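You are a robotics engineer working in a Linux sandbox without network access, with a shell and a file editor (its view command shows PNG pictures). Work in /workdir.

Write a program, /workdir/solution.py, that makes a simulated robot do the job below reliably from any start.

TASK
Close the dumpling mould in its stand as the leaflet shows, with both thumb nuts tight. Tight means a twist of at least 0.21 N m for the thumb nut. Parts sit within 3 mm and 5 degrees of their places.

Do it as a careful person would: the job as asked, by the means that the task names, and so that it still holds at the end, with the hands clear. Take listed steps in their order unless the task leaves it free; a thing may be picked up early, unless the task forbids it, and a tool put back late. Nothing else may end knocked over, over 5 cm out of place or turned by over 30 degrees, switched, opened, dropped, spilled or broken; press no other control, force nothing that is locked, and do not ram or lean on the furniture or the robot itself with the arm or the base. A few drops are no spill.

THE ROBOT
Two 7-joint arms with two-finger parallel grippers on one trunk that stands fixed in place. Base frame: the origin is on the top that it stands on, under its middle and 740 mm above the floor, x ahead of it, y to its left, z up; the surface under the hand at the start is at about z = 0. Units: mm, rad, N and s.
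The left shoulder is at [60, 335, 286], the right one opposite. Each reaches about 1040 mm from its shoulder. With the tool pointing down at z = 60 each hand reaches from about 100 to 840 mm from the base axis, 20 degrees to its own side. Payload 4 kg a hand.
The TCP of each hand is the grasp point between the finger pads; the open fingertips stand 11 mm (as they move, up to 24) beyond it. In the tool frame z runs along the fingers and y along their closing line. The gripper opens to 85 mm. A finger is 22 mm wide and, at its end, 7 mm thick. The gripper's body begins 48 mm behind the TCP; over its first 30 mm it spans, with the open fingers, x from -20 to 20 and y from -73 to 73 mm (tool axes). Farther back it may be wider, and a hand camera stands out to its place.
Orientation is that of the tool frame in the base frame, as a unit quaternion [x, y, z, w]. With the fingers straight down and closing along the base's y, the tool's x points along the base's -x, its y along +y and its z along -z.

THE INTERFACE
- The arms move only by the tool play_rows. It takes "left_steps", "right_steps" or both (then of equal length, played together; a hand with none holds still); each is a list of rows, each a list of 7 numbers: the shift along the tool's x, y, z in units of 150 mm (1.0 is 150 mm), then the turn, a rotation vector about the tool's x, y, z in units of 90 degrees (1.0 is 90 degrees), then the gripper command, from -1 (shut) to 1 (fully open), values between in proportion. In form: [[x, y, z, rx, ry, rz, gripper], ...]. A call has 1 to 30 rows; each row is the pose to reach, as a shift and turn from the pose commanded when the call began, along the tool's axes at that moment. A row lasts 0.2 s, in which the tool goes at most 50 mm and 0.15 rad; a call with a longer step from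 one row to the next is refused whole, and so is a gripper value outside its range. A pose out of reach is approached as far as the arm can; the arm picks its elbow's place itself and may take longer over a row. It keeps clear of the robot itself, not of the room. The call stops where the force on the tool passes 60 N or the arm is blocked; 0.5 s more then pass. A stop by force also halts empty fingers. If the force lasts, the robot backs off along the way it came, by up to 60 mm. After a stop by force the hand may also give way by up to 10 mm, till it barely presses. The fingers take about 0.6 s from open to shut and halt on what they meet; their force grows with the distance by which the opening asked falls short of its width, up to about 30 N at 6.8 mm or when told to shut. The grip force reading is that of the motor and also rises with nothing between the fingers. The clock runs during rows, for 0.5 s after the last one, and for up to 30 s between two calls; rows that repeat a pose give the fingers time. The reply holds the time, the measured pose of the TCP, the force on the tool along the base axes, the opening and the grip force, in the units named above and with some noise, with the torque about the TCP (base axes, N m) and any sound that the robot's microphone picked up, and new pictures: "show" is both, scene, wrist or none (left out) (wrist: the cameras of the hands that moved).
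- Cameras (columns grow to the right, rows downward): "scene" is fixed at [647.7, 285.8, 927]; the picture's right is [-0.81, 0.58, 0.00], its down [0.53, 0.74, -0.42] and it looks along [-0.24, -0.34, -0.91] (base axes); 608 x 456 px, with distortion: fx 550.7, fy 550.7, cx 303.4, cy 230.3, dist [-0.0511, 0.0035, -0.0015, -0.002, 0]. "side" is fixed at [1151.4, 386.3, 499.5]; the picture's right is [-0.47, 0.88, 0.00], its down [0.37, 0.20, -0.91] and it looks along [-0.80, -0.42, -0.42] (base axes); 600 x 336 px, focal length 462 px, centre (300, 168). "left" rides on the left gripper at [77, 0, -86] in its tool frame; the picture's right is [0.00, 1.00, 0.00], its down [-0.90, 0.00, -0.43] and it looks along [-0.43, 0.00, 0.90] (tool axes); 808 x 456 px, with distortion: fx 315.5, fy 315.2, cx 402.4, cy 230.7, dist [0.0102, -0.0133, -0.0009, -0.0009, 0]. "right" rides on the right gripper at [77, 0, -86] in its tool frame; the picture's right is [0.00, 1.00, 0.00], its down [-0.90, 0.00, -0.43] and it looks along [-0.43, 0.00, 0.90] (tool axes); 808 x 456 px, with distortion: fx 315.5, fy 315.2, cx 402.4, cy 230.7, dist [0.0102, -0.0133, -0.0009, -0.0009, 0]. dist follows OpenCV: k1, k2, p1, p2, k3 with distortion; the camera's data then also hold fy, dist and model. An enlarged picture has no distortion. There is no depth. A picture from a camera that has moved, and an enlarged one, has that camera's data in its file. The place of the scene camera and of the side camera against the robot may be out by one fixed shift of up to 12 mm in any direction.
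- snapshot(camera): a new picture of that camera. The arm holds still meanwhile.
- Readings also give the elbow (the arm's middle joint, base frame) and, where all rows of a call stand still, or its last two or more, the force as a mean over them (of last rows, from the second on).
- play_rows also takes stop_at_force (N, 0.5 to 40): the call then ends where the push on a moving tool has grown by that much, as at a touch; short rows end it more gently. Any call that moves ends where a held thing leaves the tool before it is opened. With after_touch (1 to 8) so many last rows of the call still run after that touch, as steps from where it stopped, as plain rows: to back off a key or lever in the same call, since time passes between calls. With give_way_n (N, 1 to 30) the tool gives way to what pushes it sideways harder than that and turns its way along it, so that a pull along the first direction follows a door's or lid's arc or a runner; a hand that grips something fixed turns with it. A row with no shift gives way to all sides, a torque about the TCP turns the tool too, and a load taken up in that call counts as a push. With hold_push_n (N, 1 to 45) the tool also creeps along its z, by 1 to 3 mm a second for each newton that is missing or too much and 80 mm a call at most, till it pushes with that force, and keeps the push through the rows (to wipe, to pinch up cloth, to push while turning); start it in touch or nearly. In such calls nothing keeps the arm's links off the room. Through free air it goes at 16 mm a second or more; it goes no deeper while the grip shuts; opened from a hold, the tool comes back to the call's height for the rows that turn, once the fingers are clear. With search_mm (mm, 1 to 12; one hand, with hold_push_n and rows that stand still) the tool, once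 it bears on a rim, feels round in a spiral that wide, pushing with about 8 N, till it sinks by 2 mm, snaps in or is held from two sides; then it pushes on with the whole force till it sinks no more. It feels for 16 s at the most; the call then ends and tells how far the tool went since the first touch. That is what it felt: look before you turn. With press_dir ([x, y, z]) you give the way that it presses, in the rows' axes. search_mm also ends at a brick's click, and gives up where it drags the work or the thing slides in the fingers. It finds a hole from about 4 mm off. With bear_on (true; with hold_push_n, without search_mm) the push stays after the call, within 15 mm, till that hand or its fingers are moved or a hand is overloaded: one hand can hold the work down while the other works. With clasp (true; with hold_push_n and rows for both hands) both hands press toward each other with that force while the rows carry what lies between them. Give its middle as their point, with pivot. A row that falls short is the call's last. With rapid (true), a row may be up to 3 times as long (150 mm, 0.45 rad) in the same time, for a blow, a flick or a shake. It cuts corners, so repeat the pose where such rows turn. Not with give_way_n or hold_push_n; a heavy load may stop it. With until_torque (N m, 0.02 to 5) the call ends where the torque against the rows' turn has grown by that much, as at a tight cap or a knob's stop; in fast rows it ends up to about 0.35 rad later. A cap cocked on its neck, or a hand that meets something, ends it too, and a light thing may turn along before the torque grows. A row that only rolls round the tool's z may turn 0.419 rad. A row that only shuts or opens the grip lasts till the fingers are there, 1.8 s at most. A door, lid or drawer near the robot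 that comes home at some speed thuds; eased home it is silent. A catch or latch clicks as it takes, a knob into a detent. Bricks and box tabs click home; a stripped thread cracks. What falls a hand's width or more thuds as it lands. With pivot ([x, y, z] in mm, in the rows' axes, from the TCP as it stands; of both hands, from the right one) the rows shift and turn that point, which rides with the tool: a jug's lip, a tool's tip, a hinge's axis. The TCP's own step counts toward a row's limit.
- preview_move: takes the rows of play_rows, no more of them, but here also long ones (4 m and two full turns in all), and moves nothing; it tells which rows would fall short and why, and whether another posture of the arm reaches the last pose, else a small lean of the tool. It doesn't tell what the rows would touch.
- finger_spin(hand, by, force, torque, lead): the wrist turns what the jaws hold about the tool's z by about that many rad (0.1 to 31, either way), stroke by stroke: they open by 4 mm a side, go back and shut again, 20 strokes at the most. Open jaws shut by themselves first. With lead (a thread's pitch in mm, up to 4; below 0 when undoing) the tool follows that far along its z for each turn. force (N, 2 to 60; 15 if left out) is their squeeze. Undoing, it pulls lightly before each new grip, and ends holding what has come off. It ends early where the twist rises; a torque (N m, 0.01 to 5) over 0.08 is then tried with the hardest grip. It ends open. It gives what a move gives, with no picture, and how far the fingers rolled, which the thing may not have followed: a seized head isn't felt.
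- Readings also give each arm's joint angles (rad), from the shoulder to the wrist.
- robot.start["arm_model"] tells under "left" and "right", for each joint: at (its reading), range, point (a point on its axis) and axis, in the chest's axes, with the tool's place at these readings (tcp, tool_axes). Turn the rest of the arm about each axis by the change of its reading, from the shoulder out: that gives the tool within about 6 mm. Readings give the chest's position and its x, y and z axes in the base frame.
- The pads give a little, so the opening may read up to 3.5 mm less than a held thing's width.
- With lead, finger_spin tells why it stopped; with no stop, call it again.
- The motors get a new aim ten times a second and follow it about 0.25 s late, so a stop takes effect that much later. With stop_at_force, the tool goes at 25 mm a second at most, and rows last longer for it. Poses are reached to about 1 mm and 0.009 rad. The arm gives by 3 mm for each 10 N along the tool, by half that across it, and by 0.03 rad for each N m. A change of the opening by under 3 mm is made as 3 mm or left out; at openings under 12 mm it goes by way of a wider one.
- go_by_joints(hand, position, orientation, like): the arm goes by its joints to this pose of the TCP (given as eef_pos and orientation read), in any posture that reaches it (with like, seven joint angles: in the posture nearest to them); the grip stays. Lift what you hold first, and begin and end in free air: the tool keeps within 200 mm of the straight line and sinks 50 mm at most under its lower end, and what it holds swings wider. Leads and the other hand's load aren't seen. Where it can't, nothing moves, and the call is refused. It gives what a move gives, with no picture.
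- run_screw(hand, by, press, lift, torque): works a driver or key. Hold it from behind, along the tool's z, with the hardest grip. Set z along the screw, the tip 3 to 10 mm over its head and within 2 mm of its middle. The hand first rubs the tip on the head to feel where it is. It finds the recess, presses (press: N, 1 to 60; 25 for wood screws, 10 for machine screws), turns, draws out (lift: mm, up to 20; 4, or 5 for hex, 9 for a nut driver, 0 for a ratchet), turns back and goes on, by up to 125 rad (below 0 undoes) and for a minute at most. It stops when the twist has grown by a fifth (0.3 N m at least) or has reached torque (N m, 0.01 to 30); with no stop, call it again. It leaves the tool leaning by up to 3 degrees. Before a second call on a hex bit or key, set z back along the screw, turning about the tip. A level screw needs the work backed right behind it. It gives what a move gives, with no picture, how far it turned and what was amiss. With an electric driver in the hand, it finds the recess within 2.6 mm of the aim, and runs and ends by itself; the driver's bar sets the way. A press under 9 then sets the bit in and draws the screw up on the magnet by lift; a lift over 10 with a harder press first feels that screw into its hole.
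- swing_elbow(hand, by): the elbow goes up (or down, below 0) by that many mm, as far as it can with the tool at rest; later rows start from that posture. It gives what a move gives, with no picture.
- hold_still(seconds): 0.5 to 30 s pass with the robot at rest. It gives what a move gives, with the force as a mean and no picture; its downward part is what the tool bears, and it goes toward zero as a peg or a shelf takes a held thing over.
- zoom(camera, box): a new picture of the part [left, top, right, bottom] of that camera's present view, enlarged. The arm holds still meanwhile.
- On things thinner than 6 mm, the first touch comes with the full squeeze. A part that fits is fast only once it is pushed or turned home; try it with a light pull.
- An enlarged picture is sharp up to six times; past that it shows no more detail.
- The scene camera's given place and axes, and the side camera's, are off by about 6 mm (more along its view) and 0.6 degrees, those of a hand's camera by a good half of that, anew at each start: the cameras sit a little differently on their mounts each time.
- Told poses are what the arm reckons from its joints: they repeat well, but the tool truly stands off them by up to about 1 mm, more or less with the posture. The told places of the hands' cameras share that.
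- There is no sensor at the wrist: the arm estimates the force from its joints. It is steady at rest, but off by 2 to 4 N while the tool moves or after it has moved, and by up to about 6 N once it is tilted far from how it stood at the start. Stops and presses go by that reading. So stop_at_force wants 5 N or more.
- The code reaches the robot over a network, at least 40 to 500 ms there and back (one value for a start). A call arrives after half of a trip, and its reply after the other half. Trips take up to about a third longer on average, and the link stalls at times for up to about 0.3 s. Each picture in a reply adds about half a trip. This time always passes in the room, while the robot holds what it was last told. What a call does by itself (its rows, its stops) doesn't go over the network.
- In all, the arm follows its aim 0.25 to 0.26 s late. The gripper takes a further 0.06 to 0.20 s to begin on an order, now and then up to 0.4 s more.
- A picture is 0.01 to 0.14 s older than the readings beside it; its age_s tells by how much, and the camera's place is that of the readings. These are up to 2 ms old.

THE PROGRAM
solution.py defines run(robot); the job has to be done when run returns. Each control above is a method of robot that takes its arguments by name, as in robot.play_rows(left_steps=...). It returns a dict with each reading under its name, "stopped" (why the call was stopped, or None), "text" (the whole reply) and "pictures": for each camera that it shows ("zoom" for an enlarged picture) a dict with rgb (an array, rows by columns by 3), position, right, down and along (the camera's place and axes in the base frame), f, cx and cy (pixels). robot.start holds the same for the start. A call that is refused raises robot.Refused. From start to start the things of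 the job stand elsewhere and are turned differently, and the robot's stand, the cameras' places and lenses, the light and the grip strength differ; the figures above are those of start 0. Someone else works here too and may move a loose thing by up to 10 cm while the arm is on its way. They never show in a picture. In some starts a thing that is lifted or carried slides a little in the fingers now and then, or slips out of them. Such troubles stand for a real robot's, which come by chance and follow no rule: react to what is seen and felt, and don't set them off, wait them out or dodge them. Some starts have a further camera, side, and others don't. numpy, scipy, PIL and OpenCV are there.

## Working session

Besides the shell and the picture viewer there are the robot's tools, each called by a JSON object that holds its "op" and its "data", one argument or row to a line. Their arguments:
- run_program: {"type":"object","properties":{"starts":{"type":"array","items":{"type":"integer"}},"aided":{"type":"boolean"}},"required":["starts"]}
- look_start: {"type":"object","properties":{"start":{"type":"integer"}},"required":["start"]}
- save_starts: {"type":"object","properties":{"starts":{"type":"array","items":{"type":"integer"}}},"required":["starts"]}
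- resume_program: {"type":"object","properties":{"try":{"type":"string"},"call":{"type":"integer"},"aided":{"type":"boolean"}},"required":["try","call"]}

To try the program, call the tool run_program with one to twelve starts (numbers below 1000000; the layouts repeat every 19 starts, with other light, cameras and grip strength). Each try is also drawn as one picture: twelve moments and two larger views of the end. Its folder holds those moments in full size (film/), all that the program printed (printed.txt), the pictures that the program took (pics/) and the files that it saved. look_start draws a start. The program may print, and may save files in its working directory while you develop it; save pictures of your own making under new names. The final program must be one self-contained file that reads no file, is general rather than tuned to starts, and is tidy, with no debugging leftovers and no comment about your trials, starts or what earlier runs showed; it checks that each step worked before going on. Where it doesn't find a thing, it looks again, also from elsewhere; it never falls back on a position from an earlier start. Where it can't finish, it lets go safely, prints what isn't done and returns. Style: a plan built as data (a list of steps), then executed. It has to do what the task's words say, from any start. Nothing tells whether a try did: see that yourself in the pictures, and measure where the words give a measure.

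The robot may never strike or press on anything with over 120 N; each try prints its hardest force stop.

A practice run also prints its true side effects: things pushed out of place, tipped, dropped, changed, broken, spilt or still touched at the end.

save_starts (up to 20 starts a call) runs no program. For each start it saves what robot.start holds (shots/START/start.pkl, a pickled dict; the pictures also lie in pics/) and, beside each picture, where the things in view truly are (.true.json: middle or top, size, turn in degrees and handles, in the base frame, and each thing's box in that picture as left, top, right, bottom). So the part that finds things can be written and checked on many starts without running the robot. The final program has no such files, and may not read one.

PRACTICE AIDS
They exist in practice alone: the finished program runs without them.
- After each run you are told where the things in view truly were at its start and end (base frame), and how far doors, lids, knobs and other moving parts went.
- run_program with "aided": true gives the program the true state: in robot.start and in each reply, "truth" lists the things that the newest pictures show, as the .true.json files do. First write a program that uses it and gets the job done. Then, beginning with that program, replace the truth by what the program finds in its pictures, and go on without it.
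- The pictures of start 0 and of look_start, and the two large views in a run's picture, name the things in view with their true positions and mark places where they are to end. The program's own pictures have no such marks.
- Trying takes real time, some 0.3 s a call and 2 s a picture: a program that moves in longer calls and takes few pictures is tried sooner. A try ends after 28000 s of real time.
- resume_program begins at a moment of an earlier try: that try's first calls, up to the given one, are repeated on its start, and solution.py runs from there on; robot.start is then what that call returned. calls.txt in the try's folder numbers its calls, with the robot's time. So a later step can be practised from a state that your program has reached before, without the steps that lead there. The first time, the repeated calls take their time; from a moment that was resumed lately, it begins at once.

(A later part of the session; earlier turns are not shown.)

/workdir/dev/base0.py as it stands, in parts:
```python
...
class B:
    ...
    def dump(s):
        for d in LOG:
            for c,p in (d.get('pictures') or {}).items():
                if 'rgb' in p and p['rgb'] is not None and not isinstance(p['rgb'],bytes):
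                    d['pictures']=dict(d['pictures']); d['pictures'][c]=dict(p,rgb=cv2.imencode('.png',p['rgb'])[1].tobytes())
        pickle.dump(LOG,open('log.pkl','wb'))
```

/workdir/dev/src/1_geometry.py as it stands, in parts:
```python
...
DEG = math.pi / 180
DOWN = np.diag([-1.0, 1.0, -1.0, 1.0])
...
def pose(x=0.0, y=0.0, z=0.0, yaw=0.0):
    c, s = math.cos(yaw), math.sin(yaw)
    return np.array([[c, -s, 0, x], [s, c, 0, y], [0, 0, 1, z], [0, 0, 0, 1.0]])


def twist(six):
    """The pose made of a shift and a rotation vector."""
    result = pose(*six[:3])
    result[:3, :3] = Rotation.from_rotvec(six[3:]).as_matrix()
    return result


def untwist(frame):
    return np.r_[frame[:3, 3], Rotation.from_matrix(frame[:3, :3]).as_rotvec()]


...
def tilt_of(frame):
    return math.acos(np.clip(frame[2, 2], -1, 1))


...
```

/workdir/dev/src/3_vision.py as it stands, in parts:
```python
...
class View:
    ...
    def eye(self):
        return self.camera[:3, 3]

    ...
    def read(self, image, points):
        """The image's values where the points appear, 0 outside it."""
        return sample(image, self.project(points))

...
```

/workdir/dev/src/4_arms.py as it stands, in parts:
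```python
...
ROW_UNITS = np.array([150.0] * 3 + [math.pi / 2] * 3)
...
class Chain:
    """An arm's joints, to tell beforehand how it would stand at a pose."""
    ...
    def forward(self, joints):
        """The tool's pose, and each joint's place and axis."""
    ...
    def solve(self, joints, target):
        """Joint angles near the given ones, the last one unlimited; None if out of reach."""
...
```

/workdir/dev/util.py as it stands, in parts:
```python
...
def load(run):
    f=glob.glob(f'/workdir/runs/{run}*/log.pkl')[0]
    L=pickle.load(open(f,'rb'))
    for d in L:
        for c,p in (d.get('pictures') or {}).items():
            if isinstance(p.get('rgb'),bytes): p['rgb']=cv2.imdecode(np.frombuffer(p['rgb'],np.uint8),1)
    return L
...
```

View /workdir/runs/023_start0/film.png

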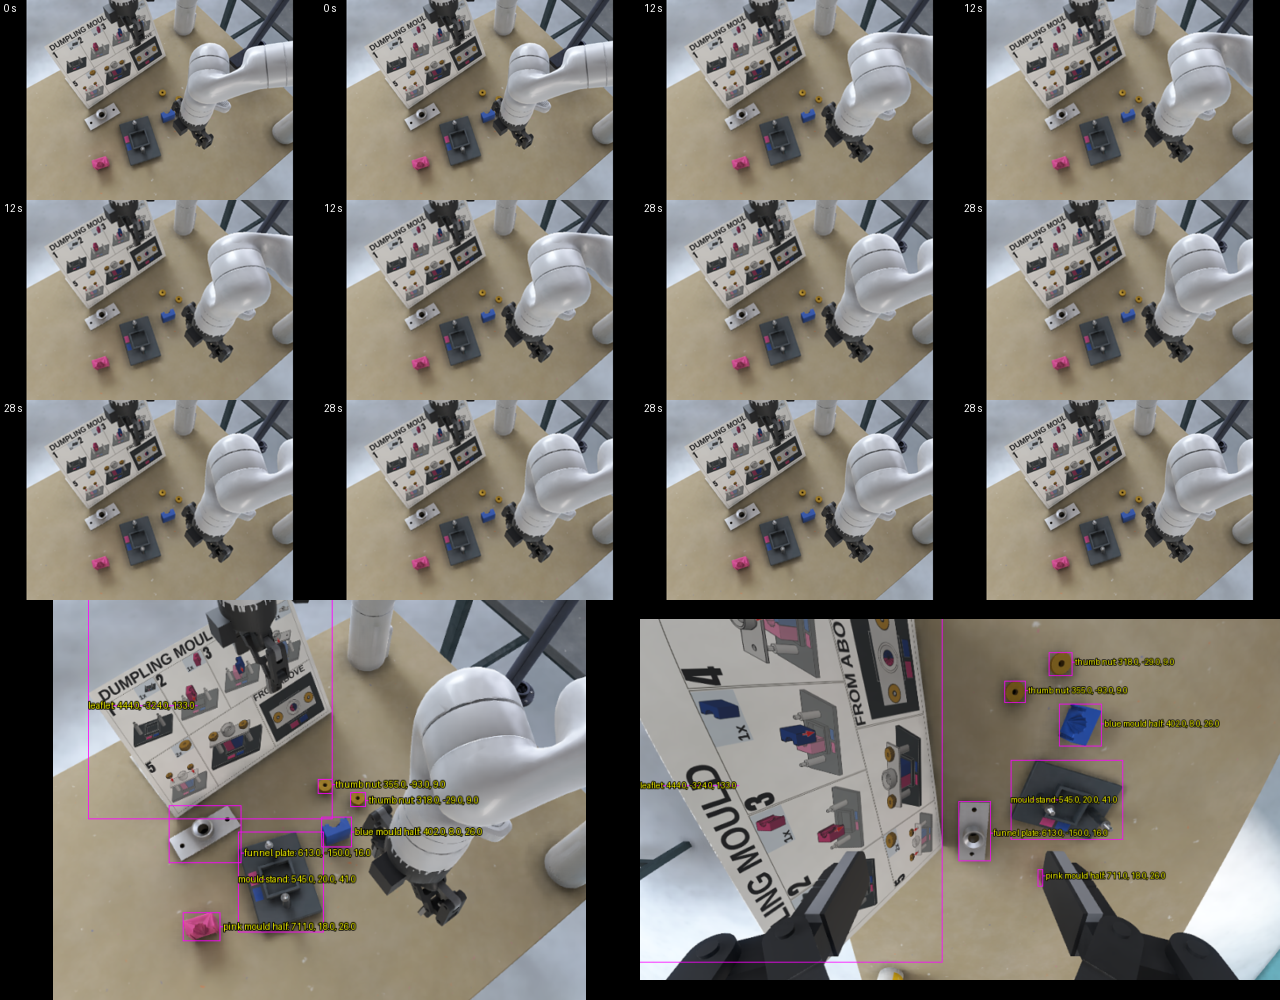

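```bash
cd /workdir/dev; cat > t_elbow.py <<'E'
import sys,glob,pickle
exec(''.join(open(f).read() for f in sorted(glob.glob('src/[1-4]*.py'))))
np.set_printoptions(suppress=True,precision=2,linewidth=220)
def toolpose(st,h):
    T=pose(*st[h+'_eef_pos']); T[:3,:3]=Rotation.from_quat(st[h+'_orientation']).as_matrix(); return T
out=[]
for folder in sorted(sum((glob.glob(f'/workdir/runs/{r}*') for r in sys.argv[1:]),[])):
    try: L=pickle.load(open(folder+'/log.pkl','rb')); S=pickle.load(open(folder+'/start.pkl','rb'))
    except Exception: continue
    prev=S
    for d in L:
        for h in('left','right'):
            rows=d['kw'].get(h+'_steps')
            if rows and d['call']=='play_rows' and len(rows)>4 and not d['stopped']:
                out.append((folder[14:],d['n'],h,{k:S[k] for k in('arm_model','chest position','chest axes')},np.array(prev[h+'_joint angles']),[toolpose(prev,h)@twist(np.array(r[:6])*ROW_UNITS) for r in rows],np.array(d['state'][h+'_joint angles']),toolpose(d['state'],h)))
        prev=d['state']
pickle.dump(out,open('/tmp/moves.pkl','wb'))
res=[]
for name,n,h,S,q0,poses,q1,T1 in out:
    if norm(T1[:3,3]-poses[-1][:3,3])>10: continue
    ch=Chain(S,h); q=q0; lo=9; hi=0
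    for p in poses:
        q=ch.solve(q,p)
        if q is None: break
        lo=min(lo,abs(q[5])); hi=max(hi,abs(q[6]))
    if q is None: res.append((999,name,n,h,0,lo,hi,q0,q1,q1)); continue
    res.append((norm(ch.forward(q)[1][3]-ch.forward(q1)[1][3]),name,n,h,max(tilt_of(p@DOWN) for p in poses)/DEG,lo,hi,q0,q,q1))
res.sort(key=lambda r:-r[0]); print(len(res),np.percentile([r[0] for r in res],[50,90,97]))
for r in res[:32]: print('%4.0f %s %d %s lean %.0f q6min %.2f q7max %.2f'%r[:7],r[7],r[9])
E
python3 t_elbow.py 019 021
```

```text
593 [ 16.69  91.53 185.8 ]
 999 021_start0 298 right lean 0 q6min 1.96 q7max 0.60 [ 0.09  1.39 -0.12  0.63  2.77 -1.94 -0.57] [ 0.09  1.25 -0.14  0.63  2.74 -2.05 -0.65]
 352 019_start11 5 left lean 0 q6min 1.01 q7max 2.89 [-1.72  0.01 -1.04  1.62  0.    1.51  2.93] [-1.98 -0.63 -2.04  1.92 -0.66  1.01  2.47]
 344 019_start12 61 right lean 0 q6min 1.00 q7max 2.86 [-1.35 -0.   -0.66  1.63 -0.    1.52  2.91] [-1.55 -0.84 -1.96  1.65 -0.81  1.23  1.99]
 300 019_start6 138 left lean 0 q6min 0.84 q7max 3.63 [ 0.47  0.64 -0.64  1.83  0.49  0.83  1.72] [ 0.17  1.34 -1.71  1.81  1.32  1.65  2.97]
 256 019_start10 119 left lean 1 q6min 0.69 q7max 1.05 [ 0.67  0.46  0.16  2.   -0.15  0.69 -0.85] [-0.2   0.85 -1.24  1.98  0.94  1.04 -0.01]
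 253 019_start7 126 left lean 0 q6min 1.25 q7max 2.34 [ 0.45  1.15 -1.14  0.89  0.99  1.52  1.81] [-1.78  0.63 -1.95  1.62  0.59  1.75  1.47]
 250 019_start12 123 left lean 0 q6min 1.21 q7max 1.33 [ 0.75  1.2  -1.06  0.64  0.95  1.59  0.88] [-1.8   0.61 -1.93  1.62  0.57  1.74  0.44]
 249 019_start4 150 right lean 0 q6min 1.25 q7max 3.70 [ 0.94  0.04  0.73  1.88 -0.03  1.23  1.05] [ 1.28 -0.65  1.1   1.67  0.58  1.77  2.91]
 248 019_start6 101 right lean 0 q6min 0.91 q7max 1.82 [-2.01 -0.65 -2.3   1.88 -0.61  0.9   0.09] [-1.76 -1.23 -1.45  1.87 -1.2   1.58 -1.33]
 236 019_start12 70 right lean 23 q6min 1.17 q7max 0.69 [-2.08 -1.11 -1.71  1.53 -1.45  1.2   0.72] [-2.62 -0.52 -1.2   1.61 -0.49  1.72  0.53]
 229 019_start14 5 right lean 0 q6min 0.82 q7max 2.64 [-0.8  -0.01 -0.12  1.64 -0.    1.52  2.71] [-1.29 -0.61 -2.07  1.92 -0.64  1.    1.54]
 226 019_start11 110 right lean 0 q6min 1.10 q7max 2.17 [ 0.79  0.86 -0.17  1.19  0.14  1.1  -0.26] [ 1.37  1.11  1.23  1.22 -1.02  1.44 -1.48]
 223 019_start5 161 right lean 8 q6min 1.28 q7max 1.58 [ 0.64  0.94 -0.45  1.11  0.47  1.29  0.33] [ 1.26  1.06  1.03  1.15 -0.73  1.39 -0.85]
 219 019_start12 151 right lean 1 q6min 1.30 q7max 3.08 [-0.95 -0.2  -0.88  2.   -0.17  1.27  0.87] [ 1.19 -0.54  1.18  1.67  0.49  1.69  2.4 ]
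 216 021_start1 90 right lean 52 q6min 0.47 q7max 2.50 [ 0.47  1.05 -1.04  1.36  0.76  1.13  0.9 ] [ 1.55  0.88  0.09  1.81 -1.69 -0.81  0.59]
 210 019_start9 109 left lean 1 q6min 0.79 q7max 1.04 [ 1.38  0.54  0.84  2.06 -0.58  0.8  -0.87] [ 0.33  0.53 -0.62  2.03  0.45  0.73  0.02]
 197 019_start7 111 left lean 1 q6min 0.78 q7max 1.77 [ 0.66  0.55 -0.24  1.84  0.17  0.78 -0.14] [ 0.14  0.91 -1.2   1.83  0.93  1.13  1.09]
 188 019_start6 12 right lean 0 q6min 1.16 q7max 1.66 [-0.86 -0.8  -1.47  2.23 -0.88  1.19 -1.66] [-1.22 -0.33 -2.17  2.21 -0.39  0.78  0.47]
 185 019_start9 134 left lean 1 q6min 0.53 q7max 1.28 [ 0.82  0.29 -0.14  2.31  0.04  0.54 -1.65] [ 0.07  0.64 -1.23  2.29  0.85  0.81 -0.64]
 181 019_start12 115 left lean 2 q6min 0.83 q7max 1.11 [ 0.62  0.59 -0.33  1.8   0.24  0.83 -0.8 ] [ 0.16  0.92 -1.19  1.8   0.93  1.15  0.51]
 172 019_start10 148 left lean 1 q6min 1.28 q7max 0.59 [-0.12  1.05 -1.41  1.6   1.05  1.39  0.09] [-1.74  0.7  -2.02  1.63  0.64  1.81  0.04]
 170 019_start10 143 left lean 1 q6min 0.93 q7max 1.07 [ 0.14  0.74 -0.68  1.65  0.54  0.93 -1.45] [-0.11  1.11 -1.37  1.64  1.12  1.34  0.05]
 168 021_start0 305 right lean 0 q6min 1.22 q7max 2.78 [ 1.73  0.85  1.47  1.95  2.24 -1.25 -2.91] [ 1.39  0.48  0.74  1.94  2.73 -0.88 -0.58]
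 164 019_start7 145 left lean 0 q6min 1.46 q7max 1.37 [-1.79  0.63 -1.96  1.62  0.59  1.75  1.47] [ 0.2   0.83 -0.93  1.5   0.7   1.17  0.35]
 163 021_start17 4 left lean 0 q6min 1.33 q7max 3.03 [-0.74  0.62 -1.34  1.7   0.62  1.33  2.43] [-1.93  0.43 -1.8   1.62  0.42  1.62  2.52]
 156 021_start0 235 right lean 0 q6min 1.36 q7max 2.33 [-0.1   1.02 -1.5   1.85  1.04  1.36  2.33] [ 0.08  0.71 -0.87  1.68  0.61  1.05  0.07]
 152 019_start4 122 right lean 0 q6min 1.44 q7max 1.98 [ 0.51  1.17 -0.83  0.74  0.76  1.44  2.37] [ 0.9   1.07  0.52  0.78 -0.45  1.38  0.94]
 139 021_start0 277 right lean 0 q6min 1.14 q7max 1.47 [-0.12  0.82 -1.13  1.71  0.81  1.16  1.6 ] [ 0.13  0.56 -0.39  1.72  0.25  0.92 -0.69]
 137 019_start6 20 right lean 0 q6min 0.56 q7max 1.12 [-1.51 -0.5  -2.49  2.33 -0.66  0.49  1.12] [-1.68 -0.82 -1.81  1.84 -0.86  1.21 -0.73]
 134 021_start0 114 right lean 0 q6min 1.53 q7max 2.58 [ 0.18  1.16 -1.6   1.73  1.16  1.53  2.58] [ 0.3   0.88 -1.07  1.53  0.81  1.22  0.2 ]
 132 019_start6 46 right lean 0 q6min 0.98 q7max 1.79 [-2.27 -1.03 -2.5   1.1  -0.59  1.17  1.8 ] [-1.72 -0.86 -1.86  1.7  -0.86  1.26 -0.29]
 131 021_start0 102 right lean 0 q6min 1.06 q7max 1.34 [ 0.52  0.77 -0.96  1.64  0.69  1.11  1.47] [ 0.82  0.53 -0.19  1.72  0.12  0.9  -0.83]
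```

```bash
cd /workdir/dev; cat > t_ikfit.py <<'E'
import sys,glob,pickle
exec(''.join(open(f).read() for f in sorted(glob.glob('src/[1-4]*.py'))))
np.set_printoptions(suppress=True,precision=2,linewidth=220)
M=[m for m in pickle.load(open('/tmp/moves.pkl','rb')) if norm(m[7][:3,3]-m[5][-1][:3,3])<10]
CH={}
def chain(m):
    k=(m[0],m[2])
    if k not in CH: CH[k]=Chain(m[3],m[2])
    return CH[k]
def jac(ch,q):
    tool,points,axes=ch.forward(q)
    return tool,np.vstack([np.cross(axes,tool[:3,3]-points).T,300*axes.T]),points
def sim(m,w):
    ch=chain(m); q=m[4].copy()
    off=inv(m[5][0])  # unused
    for p in m[5]:
        for _ in range(3):
            tool,J,_p=jac(ch,q)
            e=np.r_[p[:3,3]-tool[:3,3],300*untwist(p@inv(tool))[3:]]
            Jw=J*w; q+=w*(Jw.T@np.linalg.solve(Jw@Jw.T+10*np.eye(6),e))
    return q
if __name__=='__main__':
    for w in ([1,1,.4,1,1,1,3],[1]*7,[1,1,1,1,1,1,2],[1,1,1,1,1.5,1.5,1.5]):
        E=[]
        for m in M:
            q=sim(m,np.array(w,float)); ch=chain(m); E.append(norm(ch.forward(q)[1][3]-ch.forward(m[6])[1][3]))
        print(w,np.percentile(E,[25,50,75,90,97]))
    R=[]
    for m in M:
        q=sim(m,np.ones(7)); ch=chain(m); R.append((norm(ch.forward(q)[1][3]-ch.forward(m[6])[1][3]),m[0],m[1],len(m[5]),m[4],q,m[6]))
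    R.sort(key=lambda r:-r[0])
    for r in R[:25]+R[100:110]: print('%4.0f'%r[0],*r[1:])
E
python3 t_ikfit.py
```

```text
[1, 1, 0.4, 1, 1, 1, 3] [  3.04  16.68  53.51  91.11 182.1 ]
[1, 1, 1, 1, 1, 1, 1] [ 0.91  1.74  2.99  6.24 93.57]
[1, 1, 1, 1, 1, 1, 2] [  1.65   8.63  37.27  61.75 145.81]
[1, 1, 1, 1, 1.5, 1.5, 1.5] [ 1.65  7.09 23.28 39.51 99.2 ]
 312 019_start11 5 13 [-1.72  0.01 -1.04  1.62  0.    1.51  2.93] [-0.15  0.58 -0.92  1.92  0.58  0.93  1.19] [-1.98 -0.63 -2.04  1.92 -0.66  1.01  2.47]
 302 019_start14 5 17 [-0.8  -0.01 -0.12  1.64 -0.    1.52  2.71] [ 0.56  0.57 -0.9   1.92  0.56  0.92  0.3 ] [-1.29 -0.61 -2.07  1.92 -0.64  1.    1.54]
 254 021_start1 90 21 [ 0.47  1.05 -1.04  1.36  0.76  1.13  0.9 ] [ 2.15  1.21  1.13  1.84 -0.47  0.26 -0.97] [ 1.55  0.88  0.09  1.81 -1.69 -0.81  0.59]
 236 019_start6 10 8 [-1.62 -1.15 -1.41  1.85 -1.13  1.61 -0.18] [-1.04 -1.34 -1.01  2.23 -1.04  1.85 -1.24] [-0.86 -0.8  -1.47  2.23 -0.88  1.19 -1.66]
 218 019_start12 151 13 [-0.95 -0.2  -0.88  2.   -0.17  1.27  0.87] [-0.93 -0.01 -0.25  1.63 -0.    1.52  3.08] [ 1.19 -0.54  1.18  1.67  0.49  1.69  2.4 ]
 203 019_start6 138 5 [ 0.47  0.64 -0.64  1.83  0.49  0.83  1.72] [ 0.23  0.86 -1.12  1.82  0.89  1.06  3.3 ] [ 0.17  1.34 -1.71  1.81  1.32  1.65  2.97]
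 189 019_start10 119 5 [ 0.67  0.46  0.16  2.   -0.15  0.69 -0.85] [ 0.29  0.49 -0.37  1.99  0.23  0.7   0.69] [-0.2   0.85 -1.24  1.98  0.94  1.04 -0.01]
 166 019_start5 161 5 [ 0.64  0.94 -0.45  1.11  0.47  1.29  0.33] [ 0.84  0.89 -0.01  1.13  0.12  1.22 -1.37] [ 1.26  1.06  1.03  1.15 -0.73  1.39 -0.85]
 165 019_start11 110 5 [ 0.79  0.86 -0.17  1.19  0.14  1.1  -0.26] [ 1.02  0.86  0.3   1.2  -0.25  1.12 -1.92] [ 1.37  1.11  1.23  1.22 -1.02  1.44 -1.48]
 144 019_start6 101 5 [-2.01 -0.65 -2.3   1.88 -0.61  0.9   0.09] [-1.81 -0.88 -1.85  1.87 -0.93  1.17 -1.54] [-1.76 -1.23 -1.45  1.87 -1.2   1.58 -1.33]
 131 019_start9 109 5 [ 1.38  0.54  0.84  2.06 -0.58  0.8  -0.87] [ 1.    0.45  0.3   2.05 -0.22  0.69  0.68] [ 0.33  0.53 -0.62  2.03  0.45  0.73  0.02]
 128 019_start9 134 5 [ 0.82  0.29 -0.14  2.31  0.04  0.54 -1.65] [ 0.41  0.37 -0.65  2.3   0.38  0.57 -0.1 ] [ 0.07  0.64 -1.23  2.29  0.85  0.81 -0.64]
 122 019_start4 122 5 [ 0.51  1.17 -0.83  0.74  0.76  1.44  2.37] [ 0.58  1.1  -0.54  0.75  0.49  1.37  0.54] [ 0.9   1.07  0.52  0.78 -0.45  1.38  0.94]
 121 019_start11 141 13 [ 1.72 -0.41  1.09  2.01  0.37  1.34  0.96] [ 1.82 -1.12  0.63  1.66  0.83  2.33  2.5 ] [ 1.56 -0.93  0.87  1.66  0.76  2.05  2.84]
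 110 019_start7 111 5 [ 0.66  0.55 -0.24  1.84  0.17  0.78 -0.14] [ 0.33  0.68 -0.76  1.83  0.58  0.89  1.41] [ 0.14  0.91 -1.2   1.83  0.93  1.13  1.09]
 105 019_start6 143 16 [ 0.17  1.28 -1.76  1.77  1.25  1.69  3.  ] [-1.3   1.1  -2.44  1.62  0.87  2.29  2.61] [-1.51  0.93 -2.23  1.62  0.79  2.05  2.9 ]
 102 019_start4 150 14 [ 0.94  0.04  0.73  1.88 -0.03  1.23  1.05] [ 1.08 -0.42  1.24  1.67  0.4   1.61  3.21] [ 1.28 -0.65  1.1   1.67  0.58  1.77  2.91]
  97 019_start6 62 8 [-1.62 -0.88 -1.73  1.83 -0.93  1.29 -0.73] [-1.11 -0.98 -1.69  1.71 -0.99  1.39 -1.3 ] [-1.21 -0.76 -2.04  1.71 -0.73  1.15 -1.5 ]
  93 019_start14 9 12 [-1.21 -0.74 -1.87  1.9  -0.8   1.13  0.29] [-1.16 -0.96 -1.59  1.89 -0.99  1.37 -0.91] [-1.22 -0.74 -1.86  1.9  -0.8   1.13 -1.1 ]
  89 019_start12 115 5 [ 0.62  0.59 -0.33  1.8   0.24  0.83 -0.8 ] [ 0.31  0.73 -0.84  1.79  0.64  0.96  0.76] [ 0.16  0.92 -1.19  1.8   0.93  1.15  0.51]
  71 019_start10 143 5 [ 0.14  0.74 -0.68  1.65  0.54  0.93 -1.45] [-0.06  0.95 -1.13  1.64  0.92  1.15  0.18] [-0.11  1.11 -1.37  1.64  1.12  1.34  0.05]
  59 021_start0 320 5 [ 0.86  0.98  0.48  0.98  2.72 -1.26  1.79] [ 0.99  1.06  0.85  0.98  2.4  -1.36  0.02] [ 1.08  1.18  1.21  0.99  2.09 -1.51  0.14]
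  56 019_start11 49 17 [-1.8  -1.23 -1.43  1.6  -1.22  1.69 -0.36] [-1.85 -1.38 -1.12  1.98 -1.19  1.9  -2.08] [-1.81 -1.25 -1.24  1.98 -1.15  1.73 -2.15]
  54 019_start6 4 15 [-1.75  0.01 -1.06  1.62  0.01  1.52  2.92] [-1.59 -0.87 -1.72  1.86 -0.91  1.27  2.39] [-1.64 -0.75 -1.89  1.86 -0.79  1.15  2.28]
  51 021_start0 313 21 [ 1.26  0.64  0.57  2.02  2.57 -0.64 -0.31] [ 0.71  0.94  0.1   0.94  3.06 -1.27  1.61] [ 0.86  0.96  0.48  0.96  2.73 -1.3   1.78]
   4 019_start4 80 6 [ 0.98  0.79  0.27  1.77  0.45  0.44 -1.51] [ 0.98  0.81  0.28  1.77  0.45  0.42 -1.52] [ 0.96  0.81  0.27  1.77  0.44  0.43 -1.5 ]
   4 019_start5 109 5 [ 0.44  0.54 -0.28  2.13  0.35  0.3  -0.12] [ 0.39  0.51 -0.41  1.81  0.26  0.87 -0.05] [ 0.38  0.51 -0.43  1.81  0.26  0.88 -0.06]
   4 019_start7 129 14 [-0.41 -0.03  0.25  1.65  0.01  1.51  0.4 ] [ 0.33  0.62 -0.15  1.56  0.11  0.97 -0.78] [ 0.35  0.61 -0.13  1.56  0.09  0.98 -0.77]
   4 019_start4 115 14 [ 0.07  0.86 -0.61  1.6   0.6   0.88  1.19] [ 0.51  1.14 -0.87  0.68  0.77  1.53  2.37] [ 0.52  1.13 -0.84  0.69  0.75  1.51  2.37]
   4 019_start6 20 21 [-1.51 -0.5  -2.49  2.33 -0.66  0.49  1.12] [-1.68 -0.83 -1.8   1.84 -0.87  1.22 -0.73] [-1.68 -0.82 -1.81  1.84 -0.86  1.21 -0.73]
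   4 019_start5 106 6 [ 0.51  0.62 -0.2   2.13  0.38  0.21 -0.16] [ 0.52  0.64 -0.18  2.13  0.39  0.18 -0.16] [ 0.51  0.64 -0.2   2.13  0.39  0.19 -0.16]
   4 019_start8 33 20 [ 0.56  0.91 -0.49  1.11  0.39  1.19  0.57] [-0.57 -0.02  0.1   1.65  0.    1.52  0.81] [-0.52 -0.01  0.15  1.63  0.    1.52  0.81]
   4 021_start1 89 21 [ 0.22  1.07 -1.19  1.96  1.68  0.7   2.21] [ 0.47  1.06 -1.05  1.36  0.77  1.14  0.89] [ 0.47  1.05 -1.04  1.36  0.76  1.13  0.9 ]
   3 019_start7 100 9 [ 0.39  1.02 -0.72  1.25  0.67  1.12  1.98] [ 0.4   1.07 -0.69  1.27  0.7   1.05  1.96] [ 0.39  1.07 -0.71  1.27  0.72  1.06  1.95]
   3 019_start4 83 6 [ 0.99  0.73  0.26  1.78  0.43  0.5  -1.5 ] [ 0.55  0.69 -0.07  1.39  0.05  1.06 -0.94] [ 0.53  0.69 -0.09  1.4   0.07  1.05 -0.95]
```

```bash
cd /workdir/dev; python3 - <<'E'
import pickle,numpy as np
np.set_printoptions(suppress=True,precision=2,linewidth=220)
for run in ('015_start0','015_start1'):
    L=pickle.load(open(f'/workdir/runs/{run}/log.pkl','rb')); k=0; prev=None
    for d in L:
        for h in('left','right'):
            rows=d['kw'].get(h+'_steps')
            if rows and abs(rows[-1][5])>0.5 and np.abs(np.array(rows[-1][:3])).max()<0.05 and d['state'][h+'_eef_pos'][2]<120:
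                k+=1
                if k<16 or k%8==0: print(d['n'],h,len(rows),round(rows[-1][5]*90),{a:b for a,b in d['kw'].items() if 'steps' not in a},round(d['state']['t']-prev['t'],1),np.array(d['state'][h+'_joint angles'])-prev[h+'_joint angles'],d['state'][h+'_elbow'],d['state'][h+'_joint angles'][6])
        prev=d['state']
E
```

```text
130 right 6 110 {} 2.5 [ 0.75  0.04  1.45  0.05 -1.2   0.07 -1.05] [239.1, -52.9, 546.9] 0.253
152 right 6 110 {} 2.9 [ 0.21  0.15  0.66  0.01 -0.58  0.19 -1.66] [257.9, -2.9, 461.9] 0.089
162 right 6 110 {'until_torque': 0.28} 2.7 [ 0.19  0.2   0.5   0.01 -0.4   0.24 -1.67] [226.8, -1.9, 490.0] 0.422
163 right 9 -110 {} 3.9 [-0.68 -0.26 -1.42 -0.03  1.15 -0.34  1.12] [330.0, -205.2, 584.1] 1.545
164 right 6 110 {'until_torque': 0.28} 2.2 [ 0.67  0.27  1.42  0.04 -1.17  0.35 -1.12] [227.1, -2.0, 489.0] 0.428
165 right 9 -110 {} 4.1 [-0.67 -0.26 -1.42 -0.04  1.16 -0.34  1.12] [330.0, -204.0, 583.0] 1.553
166 right 6 110 {'until_torque': 0.28} 2.1 [ 0.67  0.26  1.42  0.04 -1.16  0.35 -1.12] [227.0, -1.0, 489.1] 0.428
167 right 9 -110 {} 3.8 [-0.67 -0.26 -1.42 -0.04  1.16 -0.35  1.12] [330.1, -204.1, 583.1] 1.548
168 right 6 110 {'until_torque': 0.28} 2.2 [ 0.67  0.26  1.42  0.04 -1.16  0.34 -1.12] [226.0, -0.9, 488.9] 0.426
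169 right 9 -110 {} 4.1 [-0.68 -0.26 -1.43 -0.04  1.16 -0.34  1.12] [331.1, -206.0, 583.0] 1.546
170 right 6 110 {'until_torque': 0.28} 3.1 [ 0.68  0.26  1.42  0.04 -1.16  0.34 -1.12] [227.1, -1.9, 489.0] 0.424
171 right 9 -110 {} 4.0 [-0.67 -0.26 -1.42 -0.03  1.16 -0.35  1.12] [329.9, -204.0, 583.0] 1.541
172 right 6 110 {'until_torque': 0.28} 2.2 [ 0.67  0.26  1.42  0.04 -1.16  0.34 -1.12] [227.1, -1.0, 488.9] 0.421
173 right 9 -110 {} 3.7 [-0.68 -0.26 -1.43 -0.04  1.17 -0.34  1.12] [331.2, -206.0, 582.8] 1.541
174 right 6 110 {'until_torque': 0.28} 2.7 [ 0.68  0.26  1.42  0.04 -1.17  0.34 -1.11] [226.9, -1.9, 490.0] 0.426
175 right 9 -110 {} 3.8 [-0.68 -0.26 -1.42 -0.03  1.17 -0.34  1.11] [331.1, -205.0, 583.0] 1.538
183 right 9 -110 {} 4.6 [-0.7  -0.22 -1.43 -0.04  1.17 -0.3   1.11] [338.8, -215.9, 579.1] 1.503
191 right 9 -110 {} 4.1 [-0.7  -0.22 -1.43 -0.04  1.17 -0.3   1.1 ] [340.1, -215.1, 578.8] 1.499
199 right 9 -110 {} 4.7 [-0.69 -0.22 -1.42 -0.04  1.18 -0.3   1.1 ] [339.0, -214.0, 578.9] 1.497
396 right 9 -110 {} 3.8 [-0.36  0.19 -0.78 -0.02  0.68  0.21  1.45] [406.1, -297.1, 523.1] 1.112
458 right 6 110 {'until_torque': 0.28} 2.2 [ 0.5  -0.15  1.41  0.04 -1.25 -0.14 -1.29] [296.0, -69.9, 517.0] -0.141
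466 right 6 110 {'until_torque': 0.28} 2.2 [ 0.52 -0.08  1.42  0.03 -1.26 -0.05 -1.27] [286.1, -52.1, 508.0] -0.073
474 right 6 110 {'until_torque': 0.28} 2.2 [ 0.54 -0.03  1.42  0.05 -1.25  0.01 -1.28] [275.9, -37.0, 497.0] -0.017
502 right 6 110 {'until_torque': 0.28} 2.2 [ 0.53 -0.07  1.41  0.04 -1.25 -0.04 -1.27] [283.1, -49.0, 505.1] -0.07
106 left 6 110 {} 2.4 [-0.27  0.83 -1.06  0.    0.63 -0.98  1.17] [91.0, 133.1, 657.0] -0.41
127 left 6 110 {} 2.6 [-0.37  0.13 -0.54  0.01  0.38 -0.15  1.55] [113.0, 139.1, 657.0] 2.154
137 left 6 110 {'until_torque': 0.28} 2.8 [-0.38  0.14 -0.54  0.01  0.37 -0.14  1.54] [128.2, 178.9, 673.0] 2.449
138 left 9 -110 {} 3.7 [ 0.6  -0.68  1.24 -0.02 -0.81  0.75 -1.02] [21.2, -41.2, 481.1] 1.424
139 left 6 110 {'until_torque': 0.28} 2.8 [-0.48  0.65 -1.08  0.02  0.71 -0.73  1.14] [113.8, 162.0, 668.1] 2.559
140 left 9 -110 {} 4.1 [ 0.46 -0.78  1.2  -0.02 -0.76  0.9  -1.06] [28.0, -64.2, 430.8] 1.497
141 left 6 110 {'until_torque': 0.28} 2.1 [-0.46  0.78 -1.2   0.01  0.77 -0.89  1.05] [114.0, 162.0, 667.9] 2.55
142 left 9 -110 {} 3.9 [ 0.46 -0.77  1.19 -0.01 -0.76  0.88 -1.06] [27.1, -63.0, 433.9] 1.494
143 left 6 110 {'until_torque': 0.28} 2.7 [-0.44  0.76 -1.15  0.01  0.73 -0.87  1.09] [110.9, 156.0, 665.9] 2.587
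144 left 9 -110 {} 3.7 [ 0.43 -0.8   1.19 -0.01 -0.75  0.91 -1.08] [29.0, -67.9, 417.9] 1.508
145 left 6 110 {'until_torque': 0.28} 2.6 [-0.46  0.81 -1.23  0.01  0.77 -0.93  1.05] [115.0, 161.1, 667.9] 2.559
146 left 9 -110 {} 4.5 [ 0.47 -0.78  1.2  -0.01 -0.76  0.88 -1.07] [26.9, -63.0, 433.0] 1.492
147 left 6 110 {'until_torque': 0.28} 2.8 [-0.47  0.78 -1.2   0.01  0.76 -0.89  1.06] [116.0, 162.1, 668.0] 2.555
148 left 9 -110 {} 3.9 [ 0.47 -0.77  1.2  -0.02 -0.76  0.88 -1.07] [26.9, -62.0, 434.1] 1.489
149 left 6 110 {'until_torque': 0.28} 2.2 [-0.44  0.76 -1.15  0.01  0.73 -0.87  1.11] [111.0, 155.9, 665.8] 2.595
150 left 9 -110 {} 3.5 [ 0.43 -0.8   1.18 -0.01 -0.74  0.91 -1.09] [30.1, -68.0, 419.0] 1.508
159 left 6 110 {'until_torque': 0.28} 2.5 [-0.32  0.76 -1.03  0.01  0.64 -0.88  0.93] [97.1, 136.2, 658.0] 2.438
167 left 6 110 {'until_torque': 0.28} 3.3 [-0.44  0.79 -1.18  0.02  0.75 -0.91  1.08] [113.0, 155.0, 665.0] 2.578
175 left 6 110 {'until_torque': 0.28} 2.5 [-0.45  0.8  -1.21  0.01  0.76 -0.93  1.06] [116.1, 154.9, 665.0] 2.574
210 left 6 110 {'until_torque': 0.28} 2.4 [-0.3   0.32 -0.61  0.01  0.43 -0.36  1.52] [60.8, 102.0, 640.0] -0.714
218 left 6 110 {'until_torque': 0.28} 3.2 [-0.3   0.32 -0.61  0.01  0.43 -0.36  1.51] [61.9, 101.1, 639.1] -0.728
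226 left 6 110 {'until_torque': 0.28} 4.1 [-0.31  0.3  -0.6  -0.    0.44 -0.34  1.5 ] [66.0, 101.0, 639.0] -0.742
234 left 6 110 {'until_torque': 0.28} 2.5 [-0.28  0.31 -0.59  0.    0.44 -0.36  1.5 ] [60.0, 96.2, 636.0] -0.714
242 left 6 110 {'until_torque': 0.28} 2.2 [-0.26  0.28 -0.52  0.    0.38 -0.32  1.22] [57.1, 90.0, 631.9] -1.014
```

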